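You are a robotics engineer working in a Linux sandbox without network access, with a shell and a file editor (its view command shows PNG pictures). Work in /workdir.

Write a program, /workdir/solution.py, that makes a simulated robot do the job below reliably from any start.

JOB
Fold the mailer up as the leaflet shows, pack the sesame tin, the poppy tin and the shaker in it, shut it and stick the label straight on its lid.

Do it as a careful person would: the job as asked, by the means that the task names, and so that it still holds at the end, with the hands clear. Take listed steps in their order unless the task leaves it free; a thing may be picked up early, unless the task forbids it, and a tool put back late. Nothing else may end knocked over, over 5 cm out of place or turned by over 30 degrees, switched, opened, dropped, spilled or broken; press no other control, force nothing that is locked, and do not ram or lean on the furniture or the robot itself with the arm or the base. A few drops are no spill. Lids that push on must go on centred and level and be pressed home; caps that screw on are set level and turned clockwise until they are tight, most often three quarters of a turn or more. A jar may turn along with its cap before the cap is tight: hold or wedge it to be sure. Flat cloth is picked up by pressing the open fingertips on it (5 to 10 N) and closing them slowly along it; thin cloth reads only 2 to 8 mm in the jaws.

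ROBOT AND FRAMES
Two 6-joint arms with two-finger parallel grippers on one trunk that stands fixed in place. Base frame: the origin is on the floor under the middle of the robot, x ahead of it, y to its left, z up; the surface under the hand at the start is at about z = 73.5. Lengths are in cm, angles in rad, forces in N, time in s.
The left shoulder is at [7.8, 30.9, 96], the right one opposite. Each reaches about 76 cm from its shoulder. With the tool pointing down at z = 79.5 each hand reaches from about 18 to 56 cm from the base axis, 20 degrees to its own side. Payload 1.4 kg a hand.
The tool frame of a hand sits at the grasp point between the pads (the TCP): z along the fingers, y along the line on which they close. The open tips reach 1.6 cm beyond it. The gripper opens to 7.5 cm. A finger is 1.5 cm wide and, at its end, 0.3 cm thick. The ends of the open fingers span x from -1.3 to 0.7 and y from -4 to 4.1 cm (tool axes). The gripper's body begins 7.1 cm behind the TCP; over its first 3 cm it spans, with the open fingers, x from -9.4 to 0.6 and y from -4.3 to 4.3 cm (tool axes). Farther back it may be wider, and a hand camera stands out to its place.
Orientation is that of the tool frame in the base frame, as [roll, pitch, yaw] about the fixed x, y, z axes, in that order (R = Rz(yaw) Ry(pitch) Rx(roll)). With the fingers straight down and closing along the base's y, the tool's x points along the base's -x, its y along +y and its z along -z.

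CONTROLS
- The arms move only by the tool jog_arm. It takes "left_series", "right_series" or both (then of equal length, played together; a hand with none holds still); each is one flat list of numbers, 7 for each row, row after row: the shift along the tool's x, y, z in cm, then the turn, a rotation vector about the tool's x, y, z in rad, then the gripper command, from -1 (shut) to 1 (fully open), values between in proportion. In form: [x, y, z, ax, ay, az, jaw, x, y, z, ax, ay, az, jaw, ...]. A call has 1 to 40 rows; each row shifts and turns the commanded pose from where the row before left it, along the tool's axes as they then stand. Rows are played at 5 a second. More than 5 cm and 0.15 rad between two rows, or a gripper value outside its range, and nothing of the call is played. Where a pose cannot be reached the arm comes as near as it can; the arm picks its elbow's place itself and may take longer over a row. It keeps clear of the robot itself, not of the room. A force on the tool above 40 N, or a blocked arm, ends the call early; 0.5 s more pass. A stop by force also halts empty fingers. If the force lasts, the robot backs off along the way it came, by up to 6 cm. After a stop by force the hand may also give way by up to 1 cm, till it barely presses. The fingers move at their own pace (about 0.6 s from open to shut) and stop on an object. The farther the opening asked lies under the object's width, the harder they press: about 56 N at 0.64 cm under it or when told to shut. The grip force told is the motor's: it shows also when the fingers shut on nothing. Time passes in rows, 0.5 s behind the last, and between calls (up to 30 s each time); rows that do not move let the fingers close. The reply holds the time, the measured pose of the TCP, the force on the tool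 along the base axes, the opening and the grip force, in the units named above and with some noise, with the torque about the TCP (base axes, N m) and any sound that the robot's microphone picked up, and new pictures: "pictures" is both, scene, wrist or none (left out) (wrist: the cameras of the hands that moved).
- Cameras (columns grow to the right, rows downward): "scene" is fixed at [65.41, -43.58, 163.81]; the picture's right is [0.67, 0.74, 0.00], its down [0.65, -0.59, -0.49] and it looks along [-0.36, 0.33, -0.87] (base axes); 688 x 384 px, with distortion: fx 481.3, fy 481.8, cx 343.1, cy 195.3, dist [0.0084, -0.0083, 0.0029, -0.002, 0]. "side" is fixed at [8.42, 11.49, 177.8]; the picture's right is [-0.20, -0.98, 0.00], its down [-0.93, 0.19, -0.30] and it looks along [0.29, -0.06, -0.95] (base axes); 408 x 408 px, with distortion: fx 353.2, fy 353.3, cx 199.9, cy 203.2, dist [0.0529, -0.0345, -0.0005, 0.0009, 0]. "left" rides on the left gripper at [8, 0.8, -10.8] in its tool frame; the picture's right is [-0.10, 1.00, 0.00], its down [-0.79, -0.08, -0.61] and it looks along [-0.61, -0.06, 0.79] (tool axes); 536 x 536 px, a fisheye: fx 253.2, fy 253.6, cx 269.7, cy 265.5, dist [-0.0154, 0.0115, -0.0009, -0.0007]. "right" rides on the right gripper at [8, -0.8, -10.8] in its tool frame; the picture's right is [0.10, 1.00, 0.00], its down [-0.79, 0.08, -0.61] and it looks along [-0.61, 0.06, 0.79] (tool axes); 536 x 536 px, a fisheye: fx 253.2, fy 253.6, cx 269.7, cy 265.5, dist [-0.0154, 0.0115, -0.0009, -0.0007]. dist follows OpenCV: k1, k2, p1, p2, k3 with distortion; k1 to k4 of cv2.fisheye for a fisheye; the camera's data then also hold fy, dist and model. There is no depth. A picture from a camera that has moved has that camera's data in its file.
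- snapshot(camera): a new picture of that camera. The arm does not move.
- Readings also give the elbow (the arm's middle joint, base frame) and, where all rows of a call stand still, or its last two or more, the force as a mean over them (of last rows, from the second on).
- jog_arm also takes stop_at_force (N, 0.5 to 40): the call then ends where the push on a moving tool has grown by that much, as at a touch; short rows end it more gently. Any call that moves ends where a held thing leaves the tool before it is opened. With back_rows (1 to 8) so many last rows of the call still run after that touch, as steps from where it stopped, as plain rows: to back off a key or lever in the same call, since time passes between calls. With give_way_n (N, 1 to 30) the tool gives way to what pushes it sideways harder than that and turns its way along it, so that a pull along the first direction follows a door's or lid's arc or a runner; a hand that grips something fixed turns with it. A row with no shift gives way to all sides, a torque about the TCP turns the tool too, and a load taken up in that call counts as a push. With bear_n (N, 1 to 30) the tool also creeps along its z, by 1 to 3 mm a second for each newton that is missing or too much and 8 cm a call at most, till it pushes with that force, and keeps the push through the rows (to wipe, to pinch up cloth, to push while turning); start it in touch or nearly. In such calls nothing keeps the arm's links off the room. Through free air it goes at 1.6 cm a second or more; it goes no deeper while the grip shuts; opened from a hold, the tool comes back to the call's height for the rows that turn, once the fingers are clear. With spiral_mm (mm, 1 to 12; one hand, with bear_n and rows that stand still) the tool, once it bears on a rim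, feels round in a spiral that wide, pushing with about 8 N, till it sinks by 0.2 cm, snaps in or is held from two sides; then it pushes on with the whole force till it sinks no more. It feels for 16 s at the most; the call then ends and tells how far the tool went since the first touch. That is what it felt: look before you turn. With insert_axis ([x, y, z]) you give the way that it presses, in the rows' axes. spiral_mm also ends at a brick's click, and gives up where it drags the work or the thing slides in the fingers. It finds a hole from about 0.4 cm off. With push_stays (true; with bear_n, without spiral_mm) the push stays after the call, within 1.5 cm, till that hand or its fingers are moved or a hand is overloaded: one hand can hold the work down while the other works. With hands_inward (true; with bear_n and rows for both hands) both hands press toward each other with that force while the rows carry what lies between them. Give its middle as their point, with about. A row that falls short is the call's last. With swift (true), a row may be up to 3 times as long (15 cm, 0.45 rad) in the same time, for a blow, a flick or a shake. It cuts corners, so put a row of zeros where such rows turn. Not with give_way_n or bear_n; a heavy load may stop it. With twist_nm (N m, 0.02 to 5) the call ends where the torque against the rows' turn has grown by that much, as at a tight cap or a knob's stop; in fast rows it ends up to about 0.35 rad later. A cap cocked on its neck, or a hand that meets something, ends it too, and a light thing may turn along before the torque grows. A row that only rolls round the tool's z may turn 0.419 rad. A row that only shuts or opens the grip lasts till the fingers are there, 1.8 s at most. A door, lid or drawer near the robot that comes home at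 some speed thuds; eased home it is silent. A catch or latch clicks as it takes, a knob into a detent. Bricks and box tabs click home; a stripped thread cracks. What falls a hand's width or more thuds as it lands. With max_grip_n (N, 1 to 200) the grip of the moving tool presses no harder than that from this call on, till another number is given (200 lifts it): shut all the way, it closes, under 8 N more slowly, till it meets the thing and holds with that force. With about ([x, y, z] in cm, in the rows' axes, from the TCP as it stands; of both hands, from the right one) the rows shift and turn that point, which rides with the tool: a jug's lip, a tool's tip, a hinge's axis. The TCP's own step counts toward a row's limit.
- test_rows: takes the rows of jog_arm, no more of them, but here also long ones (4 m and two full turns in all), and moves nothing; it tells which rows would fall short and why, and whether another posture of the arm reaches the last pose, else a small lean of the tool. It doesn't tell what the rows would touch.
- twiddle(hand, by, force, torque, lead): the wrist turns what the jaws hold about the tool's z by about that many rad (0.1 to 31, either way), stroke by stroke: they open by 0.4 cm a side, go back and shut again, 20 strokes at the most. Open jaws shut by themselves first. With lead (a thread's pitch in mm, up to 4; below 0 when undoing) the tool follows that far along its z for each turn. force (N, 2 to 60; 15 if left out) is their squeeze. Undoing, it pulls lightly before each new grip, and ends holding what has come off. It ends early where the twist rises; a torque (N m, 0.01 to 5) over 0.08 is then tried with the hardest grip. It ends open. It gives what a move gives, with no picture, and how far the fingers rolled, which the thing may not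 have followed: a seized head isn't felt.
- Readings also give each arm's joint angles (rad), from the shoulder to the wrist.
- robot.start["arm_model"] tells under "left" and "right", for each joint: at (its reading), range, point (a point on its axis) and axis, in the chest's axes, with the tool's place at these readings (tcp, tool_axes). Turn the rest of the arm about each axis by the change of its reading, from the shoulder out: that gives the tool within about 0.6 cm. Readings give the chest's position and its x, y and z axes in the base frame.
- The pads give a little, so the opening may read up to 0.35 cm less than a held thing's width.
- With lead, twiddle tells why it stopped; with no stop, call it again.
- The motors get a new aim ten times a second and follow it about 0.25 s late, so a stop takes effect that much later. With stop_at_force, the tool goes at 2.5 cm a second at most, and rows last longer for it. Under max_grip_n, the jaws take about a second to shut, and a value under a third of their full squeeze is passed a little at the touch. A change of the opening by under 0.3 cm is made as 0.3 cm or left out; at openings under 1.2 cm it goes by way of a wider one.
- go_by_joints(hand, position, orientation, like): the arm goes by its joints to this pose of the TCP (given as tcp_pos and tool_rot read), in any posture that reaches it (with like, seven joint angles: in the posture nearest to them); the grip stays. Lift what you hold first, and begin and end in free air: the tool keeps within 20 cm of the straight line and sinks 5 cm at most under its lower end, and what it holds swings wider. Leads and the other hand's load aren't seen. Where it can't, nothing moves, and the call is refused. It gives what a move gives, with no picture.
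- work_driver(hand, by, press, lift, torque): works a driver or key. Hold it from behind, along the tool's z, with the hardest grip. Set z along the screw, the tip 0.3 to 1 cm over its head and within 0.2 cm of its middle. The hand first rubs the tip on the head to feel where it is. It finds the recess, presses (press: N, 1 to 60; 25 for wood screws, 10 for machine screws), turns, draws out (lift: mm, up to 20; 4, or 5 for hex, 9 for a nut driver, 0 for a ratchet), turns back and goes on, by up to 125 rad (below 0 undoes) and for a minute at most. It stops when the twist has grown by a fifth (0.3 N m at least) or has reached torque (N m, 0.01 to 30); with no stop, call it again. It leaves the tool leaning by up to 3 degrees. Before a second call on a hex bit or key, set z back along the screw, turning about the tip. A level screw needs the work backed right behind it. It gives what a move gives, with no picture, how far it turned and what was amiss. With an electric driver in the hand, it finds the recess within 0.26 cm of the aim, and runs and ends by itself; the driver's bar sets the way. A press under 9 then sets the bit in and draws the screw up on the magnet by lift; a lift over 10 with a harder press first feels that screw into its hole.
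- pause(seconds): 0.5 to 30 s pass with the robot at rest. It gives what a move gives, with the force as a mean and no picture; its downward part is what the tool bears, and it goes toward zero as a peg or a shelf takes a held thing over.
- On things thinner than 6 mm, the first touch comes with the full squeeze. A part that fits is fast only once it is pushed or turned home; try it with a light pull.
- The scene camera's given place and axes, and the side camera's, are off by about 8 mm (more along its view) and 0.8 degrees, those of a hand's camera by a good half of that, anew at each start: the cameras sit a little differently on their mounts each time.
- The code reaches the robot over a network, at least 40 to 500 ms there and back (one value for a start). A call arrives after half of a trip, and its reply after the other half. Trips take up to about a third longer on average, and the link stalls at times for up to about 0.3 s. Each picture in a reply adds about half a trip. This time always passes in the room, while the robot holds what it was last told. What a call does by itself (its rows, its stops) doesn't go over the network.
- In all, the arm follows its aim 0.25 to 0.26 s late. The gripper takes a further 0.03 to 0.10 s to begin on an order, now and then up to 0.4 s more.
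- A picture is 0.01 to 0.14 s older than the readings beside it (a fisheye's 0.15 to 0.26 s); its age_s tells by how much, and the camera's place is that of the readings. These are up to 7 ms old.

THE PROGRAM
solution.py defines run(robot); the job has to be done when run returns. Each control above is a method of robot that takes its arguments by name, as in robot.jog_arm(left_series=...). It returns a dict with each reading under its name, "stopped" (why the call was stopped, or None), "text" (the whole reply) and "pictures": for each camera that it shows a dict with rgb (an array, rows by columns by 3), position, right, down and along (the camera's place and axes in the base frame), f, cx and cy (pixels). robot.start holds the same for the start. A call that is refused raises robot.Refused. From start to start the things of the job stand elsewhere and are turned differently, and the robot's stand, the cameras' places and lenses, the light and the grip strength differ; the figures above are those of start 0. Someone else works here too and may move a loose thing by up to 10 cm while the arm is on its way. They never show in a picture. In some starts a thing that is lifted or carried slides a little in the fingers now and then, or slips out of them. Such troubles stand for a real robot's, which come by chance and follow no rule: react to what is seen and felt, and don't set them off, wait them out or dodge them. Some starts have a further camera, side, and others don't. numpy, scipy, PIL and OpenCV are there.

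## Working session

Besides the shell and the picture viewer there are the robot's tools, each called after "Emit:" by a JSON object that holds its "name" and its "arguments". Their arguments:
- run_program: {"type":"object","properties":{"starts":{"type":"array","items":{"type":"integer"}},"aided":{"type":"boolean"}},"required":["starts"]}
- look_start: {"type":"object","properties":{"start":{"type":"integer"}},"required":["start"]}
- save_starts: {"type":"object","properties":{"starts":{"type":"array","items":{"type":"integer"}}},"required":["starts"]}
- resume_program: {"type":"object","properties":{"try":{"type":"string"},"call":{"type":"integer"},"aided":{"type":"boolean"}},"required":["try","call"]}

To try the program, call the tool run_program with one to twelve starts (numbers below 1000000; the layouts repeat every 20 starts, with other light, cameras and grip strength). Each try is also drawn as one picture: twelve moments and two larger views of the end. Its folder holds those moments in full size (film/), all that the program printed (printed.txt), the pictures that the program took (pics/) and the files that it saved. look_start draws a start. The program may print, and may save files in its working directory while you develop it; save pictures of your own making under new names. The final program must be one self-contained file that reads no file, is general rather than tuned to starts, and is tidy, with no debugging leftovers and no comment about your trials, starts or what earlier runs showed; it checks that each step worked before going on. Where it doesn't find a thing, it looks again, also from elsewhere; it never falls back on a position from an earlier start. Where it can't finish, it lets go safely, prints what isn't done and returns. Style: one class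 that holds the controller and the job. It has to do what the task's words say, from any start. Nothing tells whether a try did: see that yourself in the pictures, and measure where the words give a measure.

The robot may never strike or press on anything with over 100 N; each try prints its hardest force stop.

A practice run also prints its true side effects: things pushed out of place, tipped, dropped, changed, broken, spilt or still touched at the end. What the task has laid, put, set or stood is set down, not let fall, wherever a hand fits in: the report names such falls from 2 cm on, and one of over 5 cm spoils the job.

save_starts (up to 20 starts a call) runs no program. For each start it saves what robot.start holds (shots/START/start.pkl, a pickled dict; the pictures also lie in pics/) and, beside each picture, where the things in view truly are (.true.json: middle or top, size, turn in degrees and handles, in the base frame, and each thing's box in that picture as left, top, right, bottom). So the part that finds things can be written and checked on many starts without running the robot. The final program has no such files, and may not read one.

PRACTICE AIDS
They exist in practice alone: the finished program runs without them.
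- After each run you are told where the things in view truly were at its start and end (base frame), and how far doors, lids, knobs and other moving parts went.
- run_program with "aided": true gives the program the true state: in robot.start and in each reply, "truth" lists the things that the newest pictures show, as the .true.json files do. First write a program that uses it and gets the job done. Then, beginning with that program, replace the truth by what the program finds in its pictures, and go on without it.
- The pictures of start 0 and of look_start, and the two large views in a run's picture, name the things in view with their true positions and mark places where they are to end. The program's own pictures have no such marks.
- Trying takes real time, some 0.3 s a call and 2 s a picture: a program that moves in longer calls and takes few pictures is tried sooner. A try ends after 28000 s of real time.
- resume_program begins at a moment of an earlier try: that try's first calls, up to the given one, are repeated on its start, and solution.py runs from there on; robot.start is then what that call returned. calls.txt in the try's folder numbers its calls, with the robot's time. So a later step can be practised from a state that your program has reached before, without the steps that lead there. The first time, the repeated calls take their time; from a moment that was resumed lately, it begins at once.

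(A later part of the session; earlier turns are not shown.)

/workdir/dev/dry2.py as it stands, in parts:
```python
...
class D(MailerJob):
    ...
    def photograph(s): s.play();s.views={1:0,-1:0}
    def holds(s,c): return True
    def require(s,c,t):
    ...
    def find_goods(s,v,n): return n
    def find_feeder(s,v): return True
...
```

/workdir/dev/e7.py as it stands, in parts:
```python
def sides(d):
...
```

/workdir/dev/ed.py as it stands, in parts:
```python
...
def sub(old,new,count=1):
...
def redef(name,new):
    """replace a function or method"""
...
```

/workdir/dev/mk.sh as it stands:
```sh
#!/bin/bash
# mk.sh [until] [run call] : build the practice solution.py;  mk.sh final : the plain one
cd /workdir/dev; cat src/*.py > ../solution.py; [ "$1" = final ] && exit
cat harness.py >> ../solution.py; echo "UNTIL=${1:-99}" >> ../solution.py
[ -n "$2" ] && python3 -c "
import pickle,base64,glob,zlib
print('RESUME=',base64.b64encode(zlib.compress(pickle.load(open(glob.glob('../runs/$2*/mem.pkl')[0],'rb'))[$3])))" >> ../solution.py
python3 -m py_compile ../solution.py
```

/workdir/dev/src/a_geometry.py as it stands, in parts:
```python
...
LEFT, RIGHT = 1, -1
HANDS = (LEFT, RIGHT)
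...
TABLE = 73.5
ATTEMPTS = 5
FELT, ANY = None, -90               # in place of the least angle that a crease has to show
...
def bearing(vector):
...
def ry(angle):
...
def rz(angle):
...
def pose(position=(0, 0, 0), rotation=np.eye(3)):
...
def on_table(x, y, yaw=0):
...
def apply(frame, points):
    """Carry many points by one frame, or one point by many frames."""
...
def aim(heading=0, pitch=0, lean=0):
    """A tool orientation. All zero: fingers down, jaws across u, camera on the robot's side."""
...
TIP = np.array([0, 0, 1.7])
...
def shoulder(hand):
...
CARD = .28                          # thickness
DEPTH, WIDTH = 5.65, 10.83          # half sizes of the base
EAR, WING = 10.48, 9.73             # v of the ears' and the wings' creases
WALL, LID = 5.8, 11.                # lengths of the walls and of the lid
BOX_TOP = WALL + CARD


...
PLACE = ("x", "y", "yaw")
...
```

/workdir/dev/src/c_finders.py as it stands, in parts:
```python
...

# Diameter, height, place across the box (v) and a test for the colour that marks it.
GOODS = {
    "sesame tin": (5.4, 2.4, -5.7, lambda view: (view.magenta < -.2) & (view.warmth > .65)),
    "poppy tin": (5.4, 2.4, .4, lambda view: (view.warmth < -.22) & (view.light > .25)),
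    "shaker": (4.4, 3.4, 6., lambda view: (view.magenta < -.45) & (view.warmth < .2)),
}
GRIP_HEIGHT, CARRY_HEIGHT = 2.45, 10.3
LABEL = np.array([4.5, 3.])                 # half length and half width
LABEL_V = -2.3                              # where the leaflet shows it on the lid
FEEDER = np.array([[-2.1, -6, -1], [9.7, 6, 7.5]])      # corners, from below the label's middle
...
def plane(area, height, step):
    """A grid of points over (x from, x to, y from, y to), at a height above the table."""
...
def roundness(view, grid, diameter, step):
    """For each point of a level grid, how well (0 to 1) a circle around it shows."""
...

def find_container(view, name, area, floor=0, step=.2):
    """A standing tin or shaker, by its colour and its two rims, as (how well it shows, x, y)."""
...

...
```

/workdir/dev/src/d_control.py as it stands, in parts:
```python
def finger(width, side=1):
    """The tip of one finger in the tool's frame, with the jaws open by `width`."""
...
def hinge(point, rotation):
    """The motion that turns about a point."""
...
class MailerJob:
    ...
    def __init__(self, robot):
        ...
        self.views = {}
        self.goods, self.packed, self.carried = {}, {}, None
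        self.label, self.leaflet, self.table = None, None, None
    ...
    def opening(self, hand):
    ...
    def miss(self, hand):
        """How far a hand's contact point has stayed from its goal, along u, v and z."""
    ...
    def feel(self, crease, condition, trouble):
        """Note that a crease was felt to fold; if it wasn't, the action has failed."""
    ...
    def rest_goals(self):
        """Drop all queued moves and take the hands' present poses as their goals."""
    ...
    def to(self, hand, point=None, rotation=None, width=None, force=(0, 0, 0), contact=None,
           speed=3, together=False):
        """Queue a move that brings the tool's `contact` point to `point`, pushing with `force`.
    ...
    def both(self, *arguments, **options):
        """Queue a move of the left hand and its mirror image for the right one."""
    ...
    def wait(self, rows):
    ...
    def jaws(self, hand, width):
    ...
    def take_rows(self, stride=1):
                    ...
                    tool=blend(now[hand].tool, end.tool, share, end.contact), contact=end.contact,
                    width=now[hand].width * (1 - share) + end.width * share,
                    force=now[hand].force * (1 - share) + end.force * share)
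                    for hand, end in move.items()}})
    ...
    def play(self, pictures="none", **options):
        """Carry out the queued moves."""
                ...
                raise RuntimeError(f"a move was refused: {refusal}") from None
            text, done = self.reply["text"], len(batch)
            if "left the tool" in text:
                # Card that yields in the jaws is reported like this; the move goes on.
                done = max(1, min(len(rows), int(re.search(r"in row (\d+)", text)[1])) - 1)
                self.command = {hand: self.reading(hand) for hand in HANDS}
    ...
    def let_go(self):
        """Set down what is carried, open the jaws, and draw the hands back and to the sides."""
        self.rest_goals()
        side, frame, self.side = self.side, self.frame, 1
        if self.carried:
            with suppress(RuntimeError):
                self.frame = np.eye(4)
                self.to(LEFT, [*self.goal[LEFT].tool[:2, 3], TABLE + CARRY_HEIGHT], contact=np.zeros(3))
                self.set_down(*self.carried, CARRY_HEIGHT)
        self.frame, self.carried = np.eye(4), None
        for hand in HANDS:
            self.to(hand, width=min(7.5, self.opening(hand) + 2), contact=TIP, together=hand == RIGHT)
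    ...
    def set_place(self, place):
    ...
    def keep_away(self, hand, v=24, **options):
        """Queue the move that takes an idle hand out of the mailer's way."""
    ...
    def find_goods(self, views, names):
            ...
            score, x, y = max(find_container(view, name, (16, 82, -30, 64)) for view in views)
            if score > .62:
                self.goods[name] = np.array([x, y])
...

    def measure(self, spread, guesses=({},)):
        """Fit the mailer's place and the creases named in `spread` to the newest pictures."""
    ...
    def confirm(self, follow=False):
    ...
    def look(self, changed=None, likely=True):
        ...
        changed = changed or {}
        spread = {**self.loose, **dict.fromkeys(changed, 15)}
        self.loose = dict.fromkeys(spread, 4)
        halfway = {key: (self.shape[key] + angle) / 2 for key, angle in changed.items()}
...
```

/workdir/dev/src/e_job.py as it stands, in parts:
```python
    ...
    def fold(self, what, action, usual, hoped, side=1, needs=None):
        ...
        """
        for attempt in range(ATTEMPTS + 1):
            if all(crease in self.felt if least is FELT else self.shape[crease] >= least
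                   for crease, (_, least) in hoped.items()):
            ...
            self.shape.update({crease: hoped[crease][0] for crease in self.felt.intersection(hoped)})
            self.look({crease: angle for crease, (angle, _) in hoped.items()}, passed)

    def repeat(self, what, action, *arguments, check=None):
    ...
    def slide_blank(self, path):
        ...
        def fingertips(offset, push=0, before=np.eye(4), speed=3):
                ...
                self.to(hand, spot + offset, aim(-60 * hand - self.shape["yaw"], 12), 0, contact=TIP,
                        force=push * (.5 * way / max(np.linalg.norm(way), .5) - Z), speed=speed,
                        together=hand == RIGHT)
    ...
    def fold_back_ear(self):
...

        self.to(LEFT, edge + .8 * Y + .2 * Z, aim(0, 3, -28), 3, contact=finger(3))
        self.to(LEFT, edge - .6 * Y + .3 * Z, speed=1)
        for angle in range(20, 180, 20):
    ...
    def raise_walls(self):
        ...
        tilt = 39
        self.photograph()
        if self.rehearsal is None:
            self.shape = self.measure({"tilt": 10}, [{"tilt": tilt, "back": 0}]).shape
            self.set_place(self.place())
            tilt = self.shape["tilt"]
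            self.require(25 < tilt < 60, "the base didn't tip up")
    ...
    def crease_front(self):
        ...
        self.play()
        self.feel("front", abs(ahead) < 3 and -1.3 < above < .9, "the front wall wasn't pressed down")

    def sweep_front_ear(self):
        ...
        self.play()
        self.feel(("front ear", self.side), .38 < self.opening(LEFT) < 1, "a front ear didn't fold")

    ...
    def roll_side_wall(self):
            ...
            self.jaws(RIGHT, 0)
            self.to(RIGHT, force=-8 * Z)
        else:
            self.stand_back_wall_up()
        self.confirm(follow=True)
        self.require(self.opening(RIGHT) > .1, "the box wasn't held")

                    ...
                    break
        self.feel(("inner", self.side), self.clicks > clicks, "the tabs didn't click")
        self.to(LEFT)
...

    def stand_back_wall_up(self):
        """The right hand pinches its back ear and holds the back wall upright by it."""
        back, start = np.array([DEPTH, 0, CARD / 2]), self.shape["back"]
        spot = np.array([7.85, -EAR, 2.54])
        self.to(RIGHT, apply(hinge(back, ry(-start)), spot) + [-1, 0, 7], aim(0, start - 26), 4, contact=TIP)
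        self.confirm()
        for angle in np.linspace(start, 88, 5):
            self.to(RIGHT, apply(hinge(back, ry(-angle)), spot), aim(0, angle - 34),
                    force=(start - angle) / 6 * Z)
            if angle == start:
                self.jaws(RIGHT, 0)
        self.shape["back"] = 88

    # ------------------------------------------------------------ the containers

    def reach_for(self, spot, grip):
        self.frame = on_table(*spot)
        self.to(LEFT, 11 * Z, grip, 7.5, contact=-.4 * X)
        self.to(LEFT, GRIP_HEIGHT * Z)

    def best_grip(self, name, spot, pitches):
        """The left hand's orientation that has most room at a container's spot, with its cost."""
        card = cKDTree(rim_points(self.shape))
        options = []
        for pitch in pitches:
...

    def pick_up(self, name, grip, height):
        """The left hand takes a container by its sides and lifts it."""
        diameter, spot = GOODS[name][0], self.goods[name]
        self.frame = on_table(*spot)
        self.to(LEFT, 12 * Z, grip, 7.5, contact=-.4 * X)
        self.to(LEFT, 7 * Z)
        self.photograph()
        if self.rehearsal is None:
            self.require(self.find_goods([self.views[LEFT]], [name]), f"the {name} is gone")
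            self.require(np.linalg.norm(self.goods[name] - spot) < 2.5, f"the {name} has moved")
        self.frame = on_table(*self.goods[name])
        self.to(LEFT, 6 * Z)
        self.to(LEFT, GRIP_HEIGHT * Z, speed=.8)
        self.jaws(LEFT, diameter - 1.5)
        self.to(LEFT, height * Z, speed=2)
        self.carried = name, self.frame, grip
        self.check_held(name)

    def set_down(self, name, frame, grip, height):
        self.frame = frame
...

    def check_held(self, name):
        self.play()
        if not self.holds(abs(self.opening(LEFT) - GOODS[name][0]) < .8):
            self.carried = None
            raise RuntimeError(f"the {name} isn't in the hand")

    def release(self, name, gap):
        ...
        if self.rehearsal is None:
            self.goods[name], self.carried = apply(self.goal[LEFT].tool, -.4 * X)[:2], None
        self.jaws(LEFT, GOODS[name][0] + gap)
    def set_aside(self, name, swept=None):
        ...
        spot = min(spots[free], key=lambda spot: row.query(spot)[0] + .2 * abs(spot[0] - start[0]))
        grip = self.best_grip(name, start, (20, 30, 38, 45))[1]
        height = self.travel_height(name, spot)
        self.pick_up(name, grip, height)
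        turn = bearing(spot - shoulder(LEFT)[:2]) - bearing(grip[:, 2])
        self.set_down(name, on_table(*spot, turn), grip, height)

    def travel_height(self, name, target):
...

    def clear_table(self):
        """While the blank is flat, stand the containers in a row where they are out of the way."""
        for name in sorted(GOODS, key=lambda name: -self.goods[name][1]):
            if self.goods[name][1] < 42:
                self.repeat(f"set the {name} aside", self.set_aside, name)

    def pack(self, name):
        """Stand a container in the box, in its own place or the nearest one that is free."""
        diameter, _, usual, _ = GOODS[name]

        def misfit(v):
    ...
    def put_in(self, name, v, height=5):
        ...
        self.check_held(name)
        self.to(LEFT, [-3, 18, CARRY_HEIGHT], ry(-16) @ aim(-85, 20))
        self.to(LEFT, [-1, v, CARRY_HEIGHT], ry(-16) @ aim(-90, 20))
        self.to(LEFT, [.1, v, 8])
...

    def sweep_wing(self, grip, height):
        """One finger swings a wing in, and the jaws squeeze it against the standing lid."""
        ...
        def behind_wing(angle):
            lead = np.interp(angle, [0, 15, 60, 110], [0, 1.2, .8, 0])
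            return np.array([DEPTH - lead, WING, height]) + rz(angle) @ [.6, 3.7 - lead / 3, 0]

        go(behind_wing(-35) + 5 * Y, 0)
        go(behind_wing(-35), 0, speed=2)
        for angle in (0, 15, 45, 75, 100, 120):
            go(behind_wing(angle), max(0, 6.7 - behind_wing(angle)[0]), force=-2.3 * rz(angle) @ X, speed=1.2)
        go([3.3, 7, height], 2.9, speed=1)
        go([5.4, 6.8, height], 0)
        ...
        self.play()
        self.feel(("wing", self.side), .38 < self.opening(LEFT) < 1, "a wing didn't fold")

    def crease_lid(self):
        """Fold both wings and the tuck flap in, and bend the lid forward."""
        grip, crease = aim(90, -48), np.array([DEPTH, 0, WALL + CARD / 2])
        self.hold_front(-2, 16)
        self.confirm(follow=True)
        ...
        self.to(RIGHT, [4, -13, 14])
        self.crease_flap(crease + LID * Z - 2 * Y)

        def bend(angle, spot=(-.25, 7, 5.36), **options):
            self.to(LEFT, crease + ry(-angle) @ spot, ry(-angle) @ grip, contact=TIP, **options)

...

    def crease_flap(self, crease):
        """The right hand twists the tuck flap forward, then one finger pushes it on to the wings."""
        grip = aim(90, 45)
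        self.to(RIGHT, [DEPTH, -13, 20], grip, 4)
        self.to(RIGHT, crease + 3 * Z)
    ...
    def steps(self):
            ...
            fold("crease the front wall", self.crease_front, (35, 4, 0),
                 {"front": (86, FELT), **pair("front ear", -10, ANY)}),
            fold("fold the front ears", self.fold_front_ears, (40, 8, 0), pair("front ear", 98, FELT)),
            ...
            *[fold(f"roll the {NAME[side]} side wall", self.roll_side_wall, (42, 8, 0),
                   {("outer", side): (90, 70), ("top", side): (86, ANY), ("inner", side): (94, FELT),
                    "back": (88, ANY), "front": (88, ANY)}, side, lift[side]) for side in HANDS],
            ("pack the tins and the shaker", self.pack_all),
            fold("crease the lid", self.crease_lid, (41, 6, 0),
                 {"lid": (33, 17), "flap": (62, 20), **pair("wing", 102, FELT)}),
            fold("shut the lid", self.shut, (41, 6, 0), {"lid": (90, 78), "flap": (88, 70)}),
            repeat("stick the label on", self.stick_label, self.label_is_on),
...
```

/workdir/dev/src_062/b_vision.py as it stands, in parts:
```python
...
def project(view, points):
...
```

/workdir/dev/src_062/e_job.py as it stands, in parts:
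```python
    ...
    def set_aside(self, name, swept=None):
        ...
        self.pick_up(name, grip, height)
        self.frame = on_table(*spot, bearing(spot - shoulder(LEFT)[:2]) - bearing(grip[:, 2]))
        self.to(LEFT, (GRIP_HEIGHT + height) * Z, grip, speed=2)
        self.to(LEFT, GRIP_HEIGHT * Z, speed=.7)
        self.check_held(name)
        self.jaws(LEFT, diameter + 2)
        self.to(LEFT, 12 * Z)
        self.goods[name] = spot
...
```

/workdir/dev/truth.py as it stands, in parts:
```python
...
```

```bash
cd /workdir/dev; cp -r src src_063b; cat ed.py; cat > p.py <<'E'
from ed import *
# finder
sub('''# Diameter, height, place across the box (v) and a test for the colour that marks it.
GOODS = {
    "sesame tin": (5.4, 2.4, -5.7, lambda view: (view.magenta < -.2) & (view.warmth > .65)),
    "poppy tin": (5.4, 2.4, .4, lambda view: (view.warmth < -.22) & (view.light > .25)),
    "shaker": (4.4, 3.4, 6., lambda view: (view.magenta < -.45) & (view.warmth < .2)),
}''','''# Diameter, height, place across the box (v), and the height and colour of the band that marks it.
GOODS = {
    "sesame tin": (5.4, 2.4, -5.7, 2.15, lambda view: (view.magenta < -.2) & (view.warmth > .65)),
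    "poppy tin": (5.4, 2.4, .4, 2.15, lambda view: (view.warmth < -.22) & (view.light > .25)),
    "shaker": (4.4, 3.4, 6., 1.6, lambda view: (view.magenta < -.45) & (view.warmth < .2)),
}''')
redef('find_container','''def find_container(view, name, area, step=.2):
    """A standing tin or shaker, by its coloured band and its rims, as (how well it shows, x, y)."""
    diameter, height, _, band, marked = GOODS[name]
    top = plane(area, height, step)
    score = roundness(view, top, diameter, step) + .7 * roundness(view, top - height * Z, diameter, step)
    likely = np.unravel_index(np.argsort(-score, axis=None)[:5000], score.shape)
    spots = top[likely]
    facing = bearing((view.pose[:3, 3] - spots).T)[:, None] + np.arange(-60, 61, 20)
    side = spots[:, None] + diameter / 2 * rz(facing) @ X + (band - height) * Z
    side = np.hstack([side - .3 * Z, side + .3 * Z])
    score = score[likely] * (pick(marked(view), project(view, side)).mean(1) > .4)
    return score.max(), *spots[score.argmax(), :2]
''')
sub("if score > .62:","if score > .45:")
sub("diameter, _, usual, _ = GOODS[name]","diameter, _, usual = GOODS[name][:3]")
# felt creases
redef('feel','''    def feel(self, creases, condition, trouble):
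        """Note that creases were felt to fold; if they weren't, the action has failed."""
        self.require(condition, trouble)
        if self.rehearsal is None:
            self.felt.update(creases)
''')
sub('self.feel("front",','self.feel(["front"],')
sub('self.feel(("front ear", self.side),','self.feel([("front ear", self.side)],')
sub('self.feel(("wing", self.side),','self.feel([("wing", self.side)],')
sub('''        self.feel(("inner", self.side), self.clicks > clicks, "the tabs didn't click")''','''        locked = ["front", "back"] + [(panel, self.side) for panel in ("outer", "top", "inner")]
        self.feel(locked, self.clicks > clicks, "the tabs didn't click")''')
sub('''                   {("outer", side): (90, 70), ("top", side): (86, ANY), ("inner", side): (94, FELT),
                    "back": (88, ANY), "front": (88, ANY)}''','''                   {("outer", side): (90, FELT), ("top", side): (84, FELT), ("inner", side): (96, FELT),
                    "back": (89, FELT), "front": (89, FELT)}''')
sub('''{"front": (86, FELT), **pair("front ear", -10, ANY)}''','''{"front": (88, FELT), **pair("front ear", -20, ANY)}''')
sub('''        for attempt in range(ATTEMPTS + 1):
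            if all(crease''','''        self.felt -= set(hoped)
        for attempt in range(ATTEMPTS + 1):
            if all(crease''')
sub('''            self.look({crease: angle for crease, (angle, _) in hoped.items()}, passed)''','''            self.look({crease: hoped[crease][0] for crease in hoped if crease not in self.felt}, passed)''')
sub('''        spread = {**self.loose, **dict.fromkeys(changed, 15)}
''','''        spread = {**self.loose, **dict.fromkeys(changed, 15), **dict.fromkeys(self.felt, .3)}
''')
redef('confirm','''    def confirm(self, follow=False, creases=()):
        """Check that the mailer lies as it did; with `follow`, take up its small shifts."""
        self.photograph()
        if self.rehearsal is None:
            fit = self.measure(dict.fromkeys(creases, 8))
            self.require(fit.points > 50 and fit.share > .45, "the mailer doesn't lie as it should")
            place = np.array([fit.shape[key] for key in PLACE])
            moved = np.linalg.norm((place - self.place()) * [1, 1, .15])
            if follow or moved > 1.5:
                self.shape = fit.shape
                self.set_place(place)
            self.require(moved < (3 if follow else 1.5), "the mailer has moved")
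''')
# sliding
sub("force=push * (.5 * way","force=push * (.9 * way")
# back ear
sub('''        self.to(LEFT, edge + .8 * Y + .2 * Z, aim(0, 3, -28), 3, contact=finger(3))
        self.to(LEFT, edge - .6 * Y + .3 * Z, speed=1)''','''        self.to(LEFT, edge + .8 * Y + .5 * Z, aim(0, 3, -28), 3, contact=finger(3), speed=.8)
        self.to(LEFT, edge - .6 * Y + .55 * Z, speed=1)''')
# back wall
redef('stand_back_wall_up','''    def stand_back_wall_up(self):
        """The right hand pinches its back ear and holds the back wall upright by it."""
        back, start = np.array([DEPTH, 0, CARD / 2]), self.shape["back"]
        spot = np.array([7.85, -EAR, 2.54])

        def twist(angle, extra=0):
            self.to(RIGHT, apply(hinge(back, ry(-angle)), spot), aim(0, angle + extra - 40),
                    force=(start - angle) / 6 * Z)

        self.to(RIGHT, apply(hinge(back, ry(-start)), spot) + [-1, 0, 7], aim(0, start - 28), 4, contact=TIP)
        self.confirm()
        twist(start)
        self.jaws(RIGHT, 0)
        for angle in np.linspace(start, 89, 5)[1:]:
            twist(angle)
        self.shape["back"], extra = 88, 0
        for _ in range(3):
            self.confirm(follow=True, creases=["back"])
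            if self.shape["back"] > 85.5:
                break
            extra = min(extra + 89 - self.shape["back"], 10)
            twist(89, extra)
        self.require(self.shape["back"] > 82, "the back wall didn't come upright")
''')
sub('''            self.to(RIGHT, force=-8 * Z)
        else:
            self.stand_back_wall_up()
        self.confirm(follow=True)
''','''            self.to(RIGHT, force=-8 * Z)
            self.confirm(follow=True)
        else:
            self.stand_back_wall_up()
''')
# carrying
sub("self.goods, self.packed, self.carried = {}, {}, None","self.goods, self.packed, self.trail = {}, {}, []")
sub('''                    width=now[hand].width * (1 - share) + end.width * share,
''','''                    width=now[hand].width * (1 - share) + end.width * share, speed=3,
''')
sub('''            text, done = self.reply["text"], len(batch)
''','''            text, done = self.reply["text"], len(batch)
            if self.trail:
                self.trail += [row[LEFT] for row in batch if LEFT in row]
''')
sub('''        """Set down what is carried, open the jaws, and draw the hands back and to the sides."""
        self.rest_goals()
        side, frame, self.side = self.side, self.frame, 1
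        if self.carried:
            with suppress(RuntimeError):
                self.frame = np.eye(4)
                self.to(LEFT, [*self.goal[LEFT].tool[:2, 3], TABLE + CARRY_HEIGHT], contact=np.zeros(3))
                self.set_down(*self.carried, CARRY_HEIGHT)
        self.frame, self.carried = np.eye(4), None
''','''        """Take what is carried back the way it came, open the jaws and draw the hands away."""
        self.rest_goals()
        if self.trail:
            passed = cKDTree([goal.tool[:3, 3] for goal in self.trail]).query(self.goal[LEFT].tool[:3, 3])[1]
            self.moves = [{LEFT: goal} for goal in self.trail[passed::-1]]
            self.goal[LEFT], self.trail = self.trail[0], []
            with suppress(RuntimeError):
                self.play()
        side, frame = self.side, self.frame
        self.side, self.frame = 1, np.eye(4)
''')
redef('pick_up','''    def pick_up(self, name, grip, height):
        """The left hand takes a container by its sides and lifts it."""
        diameter, spot = GOODS[name][0], self.goods[name]
        self.frame = on_table(*spot)
        self.to(LEFT, 12 * Z, grip, 7.5, contact=-.4 * X)
        self.search(LEFT, 7 * Z, lambda views: self.find_goods(views, [name]), f"the {name} is gone")
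        self.require(np.linalg.norm(self.goods[name] - spot) < 2.5, f"the {name} has moved")
        self.frame = on_table(*self.goods[name])
        self.to(LEFT, 6 * Z)
        self.to(LEFT, GRIP_HEIGHT * Z, speed=.8)
        self.jaws(LEFT, diameter - 1.5)
        self.play()
        self.require(abs(self.opening(LEFT) + .15 - diameter) < .5, f"the {name} was missed")
        self.trail = [self.goal[LEFT]]
        self.to(LEFT, height * Z, speed=1)
        self.check_held(name)
''')
redef('set_down','')
redef('check_held','''    def check_held(self, name):
        self.play()
        if not self.holds(self.opening(LEFT) > GOODS[name][0] - 1.2):
            self.trail = []
            raise RuntimeError(f"the {name} slipped out of the hand")
''')
sub("self.goods[name], self.carried = apply(self.goal[LEFT].tool, -.4 * X)[:2], None","self.goods[name], self.trail = apply(self.goal[LEFT].tool, -.4 * X)[:2], []")
sub('''        turn = bearing(spot - shoulder(LEFT)[:2]) - bearing(grip[:, 2])
        self.set_down(name, on_table(*spot, turn), grip, height)
''','''        self.frame = on_table(*spot, bearing(spot - shoulder(LEFT)[:2]) - bearing(grip[:, 2]))
        self.to(LEFT, height * Z, grip, speed=2)
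        self.to(LEFT, GRIP_HEIGHT * Z, speed=.7)
        self.release(name, 2)
        self.to(LEFT, 12 * Z)
''')
sub('''    def measure(self, spread''','''    def search(self, hand, point, finder, trouble):
        """Look for a thing with a hand at a point and, if need be, from places around it."""
        for offset in ((0, 0, 0), (-6, 6, 7), (-6, -6, 7)):
            self.to(hand, np.add(point, offset))
            self.photograph()
            if self.rehearsal is not None or finder([self.views[hand]]):
                return
        raise RuntimeError(trouble)

    def measure(self, spread''')
sub('''        self.photograph()
        if self.rehearsal is None:
            self.require(self.find_feeder([self.views[RIGHT]]), "the label isn't on its feeder")
            self.require(np.linalg.norm((self.label - before) * [1, 1, .15]) < 3, "the feeder has moved")
''','''        self.search(RIGHT, [-7, 0, 6], self.find_feeder, "the label isn't on its feeder")
        self.require(np.linalg.norm((self.label - before) * [1, 1, .15]) < 3, "the feeder has moved")
''')
redef('clear_table','''    def clear_table(self):
        """While the blank is flat, stand the containers in a row where they are out of the way."""
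        def effort(name):
            return self.best_grip(name, self.goods[name], PITCHES)[0] - .05 * self.goods[name][1]

        names = [name for name, place in self.goods.items() if place[1] < 42]
        while names:
            name = names.pop(np.argmin([effort(name) for name in names]))
            self.repeat(f"set the {name} aside", self.set_aside, name)
''')
sub("self.best_grip(name, start, (20, 30, 38, 45))","self.best_grip(name, start, PITCHES)")
sub("GRIP_HEIGHT, CARRY_HEIGHT = 2.45, 10.3\n","GRIP_HEIGHT, CARRY_HEIGHT = 2.45, 10.3\nPITCHES = (20, 30, 38, 45, 51)              # the flatter a hand, the farther it reaches\n")
sub('''        self.to(LEFT, [-3, 18, CARRY_HEIGHT], ry(-16) @ aim(-85, 20))
''','''        self.keep_away(RIGHT, 29)
        self.to(LEFT, [-3, 18, CARRY_HEIGHT], ry(-16) @ aim(-85, 20))
''')
# wings
sub('''    def sweep_wing(self''','''    def crease_wings(self):
        """Both hands pinch a wing and twist it forward, which puts no load on the lid's crease."""
        start = {side: self.shape["wing", side] for side in HANDS}

        def twist(share, radius=2.3, **options):
            for self.side in HANDS[::-1]:
                turn = rz(start[self.side] + share * (90 - start[self.side]))
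                self.to(LEFT, np.array([DEPTH, WING, 11.5]) + radius * turn @ Y, turn @ aim(-90, 50),
                        contact=TIP, together=self.side == LEFT, **options)

        self.both([2, 21, 13], aim(-50, 35), 4, contact=TIP)
        twist(0, 8)
        self.confirm(follow=True)
        twist(0, speed=2)
        twist(0, width=0)
        self.wait(3)
        for share in np.linspace(0, 1, 7)[1:]:
            twist(share)
        self.wait(8)
        self.play()
        held = min(self.opening(hand) for hand in HANDS) > .1
        twist(.75)
        twist(.5)
        twist(.5, width=4)
        self.wait(2)
        twist(.5, 8)
        self.play()
        self.feel([("wing", side) for side in HANDS], held, "a wing was missed")

    def sweep_wing(self''')
sub('''            lead = np.interp(angle, [0, 15, 60, 110], [0, 1.2, .8, 0])
            return np.array([DEPTH - lead, WING, height]) + rz(angle) @ [.6, 3.7 - lead / 3, 0]
''','''            return np.array([DEPTH - .2, WING, height]) + rz(angle) @ [.6, 3.7, 0]
''')
sub('''        go(behind_wing(-35) + 5 * Y, 0)
        go(behind_wing(-35), 0, speed=2)
        for angle in (0, 15, 45, 75, 100, 120):
            go(behind_wing(angle), max(0, 6.7 - behind_wing(angle)[0]), force=-2.3 * rz(angle) @ X, speed=1.2)
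''','''        go(behind_wing(0) + 5 * Y, 0)
        go(behind_wing(0), 0, speed=2)
        for angle in (25, 50, 75, 100, 120):
            go(behind_wing(angle), max(0, 6.7 - behind_wing(angle)[0]),
               force=-min(2.3, angle / 40) * rz(angle) @ X, speed=1.2)
''')
sub('''            fold("crease the lid",''','''            fold("crease the wings", self.crease_wings, (41, 6, 0), pair("wing", 44, FELT)),
            fold("crease the lid",''')
# shut
redef('shut','''    def tuck_flap(self):
        """With the left hand as a backstop, one finger pushes the flap in behind the front wall."""
        lid, flap = self.shape["lid"], self.shape["flap"]

        def on_flap(lid, flap, lean, width, push, up=0, **options):
            point = LID_CREASE + LID * ry(-lid) @ Z + ry(-lid - flap) @ [CARD / 2, 0, 3.3] + up * Z
            self.to(RIGHT, point, ry(-lean) @ aim(90, 28), width, contact=finger(width),
                    force=push * ry(-lid - flap) @ [-1, 0, .2], **options)

        self.to(LEFT, [8, 17, 13], aim(-60, 35), 0, contact=TIP, together=True)
        self.to(LEFT, [9, 8, 12], ry(12) @ aim(-90, 37))
        on_flap(lid, flap, 20, 6.5, 0, 4, together=True)
        self.confirm()
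        on_flap(lid, flap, 20, 6.5, 0, 1)
        on_flap((lid + 50) / 2, flap + 4, 20, 6.5, 1, speed=.7)
        on_flap(50, 72, 20, 6.5, 1.5, speed=.7)
        self.to(LEFT, [8.5, -1, 8])
        self.to(LEFT, [8, -1, 4.5])
        self.to(LEFT, [6.3, -1, 4.2], speed=.6)
        self.play()
        for angle, lean, push in ((85, 22, 3.5), (100, 25, 5.3), (116, 28, 7.5)):
            on_flap(52, angle, lean, 6, push, speed=.4)
            self.to(LEFT, force=(1.5 - push) * X, together=True)
        self.play()
        on_flap(60, 116, 30, 5.4, 7.5, speed=.4)
        on_flap(68, 116, 32, 4.6, 7.5, speed=.4)
        self.play()
        self.require(self.miss(RIGHT)[0] < 2.2, "the finger slid off the tuck flap")

    def shut(self):
        """Tuck the flap in with one finger of the right hand and press the lid home with the other."""
        def on_lid(lid, lean, width, push, speed=.45):
            self.to(RIGHT, LID_CREASE + ry(-lid) @ [CARD / 2, 0, 7.2], ry(-lean) @ aim(90, 28), width,
                    force=-push * Z, contact=finger(width, -1), speed=speed)

        tucked = self.shape["lid"] > 66
        self.to(RIGHT, [-5, -14, 19], ry(-20) @ aim(70, 28), 6.5, contact=finger(6.5))
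        if tucked:
            on_lid(50, 16, 5.5, 0, speed=3)
            self.confirm()
        else:
            self.tuck_flap()
        on_lid(70, 16, 5.5, 3)
        self.to(LEFT, together=True)
        on_lid(76, 14, 6.5, 3)
        on_lid(90, 14, 6.5, 12)
        self.wait(12)
        if not tucked:
            self.to(LEFT, [8.5, 0, 6])
            self.to(LEFT, [8, 12, 12], aim(-90, 37))
        self.to(RIGHT)
        self.to(RIGHT, [-7, 0, 12])
        self.to(RIGHT, [-7, -3, 20])
        self.to(RIGHT, [-4, -18, 19], ry(-10) @ aim(70, 28))
''')
sub("BOX_TOP = WALL + CARD\n","LID_CREASE = np.array([DEPTH, 0, WALL + CARD / 2])\n")
sub('''        grip, crease = aim(90, -48), np.array([DEPTH, 0, WALL + CARD / 2])
''','''        grip = aim(90, -48)
''')
sub("self.crease_flap(crease + LID * Z - 2 * Y)","self.crease_flap()")
sub("self.to(LEFT, crease + ry(-angle) @ spot, ry(-angle) @ grip","self.to(LEFT, LID_CREASE + ry(-angle) @ spot, ry(-angle) @ grip")
sub("def crease_flap(self, crease):","def crease_flap(self):")
sub('''        grip = aim(90, 45)
        self.to(RIGHT, [DEPTH, -13, 20]''','''        crease, grip = LID_CREASE + LID * Z - 2 * Y, aim(90, 45)
        self.to(RIGHT, [DEPTH, -13, 20]''')
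sub('{"lid": (90, 78), "flap": (88, 70)}','{"lid": (90, 82), "flap": (88, 70)}')
E
python3 p.py; grep -n "BOX_TOP\|carried" src/*.py; OMP_NUM_THREADS=1 LIM=0 python3 dry2.py 0 1 2 4 7 8 11 13 15 17 2>&1 | tail -22
```

```text
import glob
def sub(old,new,count=1):
    hits=[p for p in glob.glob('/workdir/dev/src/*.py')+['/workdir/dev/harness.py'] if old in open(p).read()]
    assert len(hits)==1,(hits,old[:80]);s=open(hits[0]).read();assert s.count(old)==count,(s.count(old),old[:80]);open(hits[0],'w').write(s.replace(old,new))
def redef(name,new):
    """replace a function or method"""
    import re
    for p in glob.glob('/workdir/dev/src/*.py'):
        s=open(p).read();m=re.search(r'^( *)def '+name+r'\(',s,re.M)
        if m:
            e=re.search(r'\n\n+ {0,%d}\S'%len(m[1]),s[m.start():]);end=m.start()+e.start() if e else len(s.rstrip())
            open(p,'w').write(s[:m.start()]+new.strip('\n')+s[end:] if new.strip() else s[:m.start()]+s[end:].lstrip('\n'));return
    raise KeyError(name)
src/d_control.py:220:        """Take what is carried back the way it came, open the jaws and draw the hands away."""
src/e_job.py:531:        """A container is carried just above the table, or just above the others in its way."""
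0 calls 146 t 596 cpu 25  | crease front wall HH:-0.5
1 calls 151 t 614 cpu 34  | crease front wall HH:-0.5
2 calls 146 t 598 cpu 24  | find things cF:-0.4 | clear table cF:-0.4 | fold left back ear cF:-0.4 | crease front wall HH:-0.5
4 calls 145 t 598 cpu 30  | crease front wall HH:-0.5
7 calls 145 t 591 cpu 25  | crease front wall HH:-0.5
8 calls 145 t 584 cpu 25  | crease front wall HH:-0.5
11 calls 153 t 621 cpu 34  | crease front wall HH:-0.5
13 calls 145 t 585 cpu 26  | crease front wall HH:-0.5
15 calls 145 t 587 cpu 27  | crease front wall HH:-0.5
17 calls 139 t 577 cpu 26  | crease front wall HH:-0.5
```

```bash
cd /workdir/dev; ./mk.sh
```

```text
(no output)
```

Emit:
{"name": "run_program", "arguments": {"starts": [21,22,26,28,30,32,34,35,36,37,38,39], "aided": true}}

```text
start 21: the program ran to its end; ended at 686 s after 152 calls; force stops 0; side effects: none; picture: runs/064_start21/film.png
truly, at the start (base frame, cm): mailer middle [25.5, 11.1, 73.6], turned -90.0 degrees; sesame tin middle [57.1, 25.4, 74.7], turned -97.0 degrees; mailer inside top [25.9, 11.1, 73.8], turned -90.0 degrees; poppy tin middle [54.5, 40.0, 74.7], turned 159.0 degrees; shaker middle [35.9, 33.9, 75.2], turned 44.0 degrees; label middle [40.8, -25.1, 81.0], turned -64.0 degrees; mailer right outer wall middle [25.5, -2.7, 73.6], turned to 0.0 degrees (shut 90.0, open 0.0); mailer left inner wall middle [25.4, 31.2, 73.6], turned to 0.0 degrees (shut 90.0, open 0.0); mailer right wall top middle [25.6, -5.9, 73.6], turned to 0.0 degrees (shut 90.0, open 0.0); mailer left wall top middle [25.4, 28.0, 73.6], turned to 0.0 degrees (shut 90.0, open 0.0); mailer right back ear middle [34.0, -1.9, 73.6], turned to 0.0 degrees (shut 90.0, open 0.0); mailer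 left outer wall middle [25.4, 24.8, 73.6], turned to 0.0 degrees (shut 90.0, open 0.0); mailer right inner wall middle [25.6, -9.1, 73.6], turned to 0.0 degrees (shut 90.0, open 0.0); mailer right front ear middle [17.1, -2.0, 73.6], turned to -0.0 degrees (shut 90.0, open 0.0); mailer left front ear middle [17.0, 24.0, 73.6], turned to -0.0 degrees (shut 90.0, open 0.0); mailer left back ear middle [33.8, 24.1, 73.6], turned to 0.0 degrees (shut 90.0, open 0.0)
truly, at the end (base frame, cm): mailer middle [39.2, 11.8, 73.6], turned -85.0 degrees; sesame tin middle [43.2, 49.2, 74.7], turned -65.0 degrees; mailer inside top [39.6, 11.8, 73.8], turned -85.0 degrees; poppy tin middle [53.6, 49.2, 74.7], turned 170.0 degrees; shaker middle [33.1, 49.2, 75.2], turned 72.0 degrees; label middle [40.8, -25.1, 81.0], turned -64.0 degrees; mailer left inner wall middle [38.2, 23.7, 80.1], turned to 71.1 degrees (shut 90.0, open 0.0); mailer left wall top middle [38.0, 26.2, 78.6], turned to 31.2 degrees (shut 90.0, open 0.0); mailer right inner wall middle [40.9, -7.9, 76.2], turned to 0.0 degrees (shut 90.0, open 0.0); mailer left outer wall middle [38.2, 24.4, 75.9], turned to 51.9 degrees (shut 90.0, open 0.0); mailer right wall top middle [40.6, -4.9, 75.3], turned to 0.1 degrees (shut 90.0, open 0.0); mailer left back ear middle [44.0, 23.0, 77.4], turned to 83.6 degrees (shut 90.0, open 0.0); mailer left lid wing middle [50.1, 24.6, 83.0], turned to 0.5 degrees (shut 90.0, open 0.0); mailer left front ear middle [35.2, 22.0, 76.4], turned to 90.0 degrees (shut 90.0, open 0.0); mailer right front ear middle [37.0, 0.8, 76.4], turned to 84.3 degrees (shut 90.0, open 0.0); mailer right outer wall middle [40.4, -1.8, 74.4], turned to 15.8 degrees (shut 90.0, open 0.0)
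truly, parts that move: mailer right outer wall turns from 90 (shut) to 0 (open) degrees: 0 at the start, 0 to 21.7 on the way, 15.8 at the end; mailer left inner wall turns from 90 (shut) to 0 (open) degrees: 0 at the start, -0.1 to 124.6 on the way, 71.1 at the end; mailer right wall top turns from 90 (shut) to 0 (open) degrees: 0 at the start, 0 to 0.6 on the way, 0.1 at the end; mailer left wall top turns from 90 (shut) to 0 (open) degrees: 0 at the start, 0 to 67.8 on the way, 31.2 at the end; mailer right back ear turns from 90 (shut) to 0 (open) degrees: 0 at the start, 0 to 93.1 on the way, 70.1 at the end; mailer left outer wall turns from 90 (shut) to 0 (open) degrees: 0 at the start, -0.5 to 90.7 on the way, 51.9 at the end; mailer right inner wall turns from 90 (shut) to 0 (open) degrees: 0 at the start, 0 to 0.3 on the way, 0 at the end; mailer right front ear turns from 90 (shut) to 0 (open) degrees: -0 at the start, -51.3 to 172.1 on the way, 84.3 at the end
While trying to raise the walls: the base didn't tip up
While trying to roll the left side wall: the tabs didn't click
While trying to roll the left side wall: the tabs didn't click
While trying to roll the left side wall: the back wall didn't come upright
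While trying to roll the left side wall: the tabs didn't click
While trying to roll the left side wall: the tabs didn't click

start 22: the program ran to its end; ended at 753 s after 148 calls; force stops 0; side effects: none; picture: runs/064_start22/film.png
truly, at the start (base frame, cm): mailer middle [41.0, -12.2, 73.6], turned -61.0 degrees; sesame tin middle [65.4, 16.0, 74.7], turned 112.0 degrees; mailer inside top [41.4, -12.0, 73.8], turned -61.0 degrees; poppy tin middle [49.6, 25.2, 74.7], turned -139.0 degrees; shaker middle [59.8, 31.4, 75.2], turned -37.0 degrees; label middle [39.8, -41.1, 81.0], turned -62.0 degrees; mailer front wall middle [33.6, -16.3, 73.6], turned to 0.0 degrees (shut 90.0, open 0.0); mailer left front ear middle [27.4, -4.9, 73.6], turned to -0.0 degrees (shut 90.0, open 0.0); mailer left outer wall middle [34.4, -0.2, 73.6], turned to 0.0 degrees (shut 90.0, open 0.0); mailer left wall top middle [32.8, 2.6, 73.6], turned to 0.0 degrees (shut 90.0, open 0.0); mailer left inner wall middle [31.3, 5.4, 73.6], turned to 0.0 degrees (shut 90.0, open 0.0); mailer back wall middle [48.5, -8.1, 73.6], turned to -0.0 degrees (shut 90.0, open 0.0); mailer left back ear middle [42.1, 3.2, 73.6], turned to 0.0 degrees (shut 90.0, open 0.0); mailer right front ear middle [40.0, -27.6, 73.6], turned to -0.0 degrees (shut 90.0, open 0.0); mailer right outer wall middle [47.7, -24.2, 73.6], turned to 0.0 degrees (shut 90.0, open 0.0); mailer right wall top middle [49.3, -27.1, 73.6], turned to 0.0 degrees (shut 90.0, open 0.0)
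truly, at the end (base frame, cm): mailer middle [44.1, 5.4, 73.6], turned -62.0 degrees; sesame tin middle [47.7, 0.5, 75.0], turned 63.0 degrees; mailer inside top [44.4, 5.6, 73.8], turned -62.0 degrees; poppy tin middle [44.8, 6.3, 75.0], turned 164.0 degrees; shaker middle [41.6, 10.8, 75.5], turned -100.0 degrees; label middle [45.5, 3.5, 79.4], turned -62.0 degrees; mailer left wall top middle [39.2, 14.7, 79.5], turned to 82.2 degrees (shut 90.0, open 0.0); mailer left back ear middle [41.9, 16.2, 76.4], turned to 89.5 degrees (shut 90.0, open 0.0); mailer left outer wall middle [39.0, 15.0, 76.6], turned to 89.6 degrees (shut 90.0, open 0.0); mailer right wall top middle [49.0, -3.9, 79.5], turned to 83.2 degrees (shut 90.0, open 0.0); mailer left inner wall middle [39.4, 14.4, 76.7], turned to 97.0 degrees (shut 90.0, open 0.0); mailer left lid wing middle [39.8, 13.6, 77.1], turned to 103.2 degrees (shut 90.0, open 0.0); mailer left front ear middle [36.4, 13.2, 76.4], turned to 89.6 degrees (shut 90.0, open 0.0); mailer right outer wall middle [49.1, -4.2, 76.6], turned to 89.6 degrees (shut 90.0, open 0.0); mailer right inner wall middle [48.8, -3.6, 76.7], turned to 96.1 degrees (shut 90.0, open 0.0); mailer right lid wing middle [48.5, -2.8, 77.1], turned to 99.5 degrees (shut 90.0, open 0.0)
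truly, parts that move: mailer front wall turns from 90 (shut) to 0 (open) degrees: 0 at the start, 0 to 155 on the way, 89.4 at the end; mailer left front ear turns from 90 (shut) to 0 (open) degrees: -0 at the start, -49.3 to 172 on the way, 89.6 at the end; mailer left outer wall turns from 90 (shut) to 0 (open) degrees: 0 at the start, -1.2 to 90 on the way, 89.6 at the end; mailer left wall top turns from 90 (shut) to 0 (open) degrees: 0 at the start, 0 to 82.9 on the way, 82.2 at the end; mailer left inner wall turns from 90 (shut) to 0 (open) degrees: 0 at the start, 0 to 109.7 on the way, 97 at the end; mailer back wall turns from 90 (shut) to 0 (open) degrees: -0 at the start, -0 to 92.4 on the way, 91 at the end; mailer left back ear turns from 90 (shut) to 0 (open) degrees: 0 at the start, 0 to 91.2 on the way, 89.5 at the end; mailer right front ear turns from 90 (shut) to 0 (open) degrees: -0 at the start, -49.3 to 172.1 on the way, 89.6 at the end

start 26: the program ran to its end; ended at 794 s after 150 calls; force stops 0; side effects: none; picture: runs/064_start26/film.png
truly, at the start (base frame, cm): mailer middle [22.5, 0.3, 73.6], turned -87.0 degrees; sesame tin middle [51.1, 24.9, 74.7], turned 3.0 degrees; mailer inside top [22.9, 0.3, 73.8], turned -87.0 degrees; poppy tin middle [40.0, 24.0, 74.7], turned 164.0 degrees; shaker middle [36.5, 38.8, 75.2], turned 117.0 degrees; label middle [32.5, -34.8, 81.0], turned -61.0 degrees; mailer back wall middle [31.0, 0.8, 73.6], turned to -0.0 degrees (shut 90.0, open 0.0); mailer right back ear middle [31.6, -12.2, 73.6], turned to 0.0 degrees (shut 90.0, open 0.0); mailer right outer wall middle [23.2, -13.4, 73.6], turned to 0.0 degrees (shut 90.0, open 0.0); mailer left lid wing middle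 [38.9, 13.0, 73.6], turned to 0.0 degrees (shut 90.0, open 0.0); mailer left back ear middle [30.2, 13.7, 73.6], turned to 0.0 degrees (shut 90.0, open 0.0); mailer lid middle [39.4, 1.2, 73.6], turned to -0.0 degrees (shut 90.0, open 0.0); mailer right wall top middle [23.4, -16.7, 73.6], turned to 0.0 degrees (shut 90.0, open 0.0); mailer front wall middle [14.0, -0.1, 73.6], turned to -0.0 degrees (shut 90.0, open 0.0); mailer right lid wing middle [40.1, -10.6, 73.6], turned to 0.0 degrees (shut 90.0, open 0.0); mailer left inner wall middle [21.4, 20.4, 73.6], turned to 0.0 degrees (shut 90.0, open 0.0)
truly, at the end (base frame, cm): mailer middle [44.8, 5.1, 73.6], turned -63.0 degrees; sesame tin middle [48.8, 0.1, 75.0], turned -55.0 degrees; mailer inside top [45.2, 5.3, 73.8], turned -63.0 degrees; poppy tin middle [45.7, 6.1, 75.0], turned 110.0 degrees; shaker middle [42.9, 10.8, 75.5], turned 35.0 degrees; label middle [46.2, 2.8, 79.4], turned -63.0 degrees; mailer left wall top middle [40.1, 14.5, 79.5], turned to 82.6 degrees (shut 90.0, open 0.0); mailer left back ear middle [42.8, 15.9, 76.4], turned to 89.5 degrees (shut 90.0, open 0.0); mailer right front ear middle [46.7, -5.7, 76.4], turned to 89.7 degrees (shut 90.0, open 0.0); mailer left outer wall middle [39.9, 14.8, 76.6], turned to 89.6 degrees (shut 90.0, open 0.0); mailer right wall top middle [49.6, -4.3, 79.5], turned to 83.4 degrees (shut 90.0, open 0.0); mailer left inner wall middle [40.2, 14.2, 76.7], turned to 96.6 degrees (shut 90.0, open 0.0); mailer left lid wing middle [40.7, 13.4, 77.1], turned to 103.2 degrees (shut 90.0, open 0.0); mailer right outer wall middle [49.7, -4.6, 76.6], turned to 89.6 degrees (shut 90.0, open 0.0); mailer right inner wall middle [49.4, -3.9, 76.7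], turned to 95.9 degrees (shut 90.0, open 0.0); mailer front wall middle [39.8, 2.5, 76.5], turned to 89.4 degrees (shut 90.0, open 0.0)
truly, parts that move: mailer back wall turns from 90 (shut) to 0 (open) degrees: -0 at the start, -0 to 92.4 on the way, 91 at the end; mailer right back ear turns from 90 (shut) to 0 (open) degrees: 0 at the start, 0 to 91.9 on the way, 89.5 at the end; mailer right outer wall turns from 90 (shut) to 0 (open) degrees: 0 at the start, 0 to 90 on the way, 89.6 at the end; mailer left lid wing turns from 90 (shut) to 0 (open) degrees: 0 at the start, 0 to 172 on the way, 103.2 at the end; mailer left back ear turns from 90 (shut) to 0 (open) degrees: 0 at the start, 0 to 92.1 on the way, 89.5 at the end; mailer lid turns from 90 (shut) to 0 (open) degrees: -0 at the start, -0.6 to 91.4 on the way, 91.4 at the end; mailer right wall top turns from 90 (shut) to 0 (open) degrees: 0 at the start, 0 to 92.9 on the way, 83.4 at the end; mailer front wall turns from 90 (shut) to 0 (open) degrees: -0 at the start, -0 to 153.1 on the way, 89.4 at the end

start 28: the program ran to its end; ended at 892 s after 168 calls; force stops 0; side effects: none; picture: runs/064_start28/film.png
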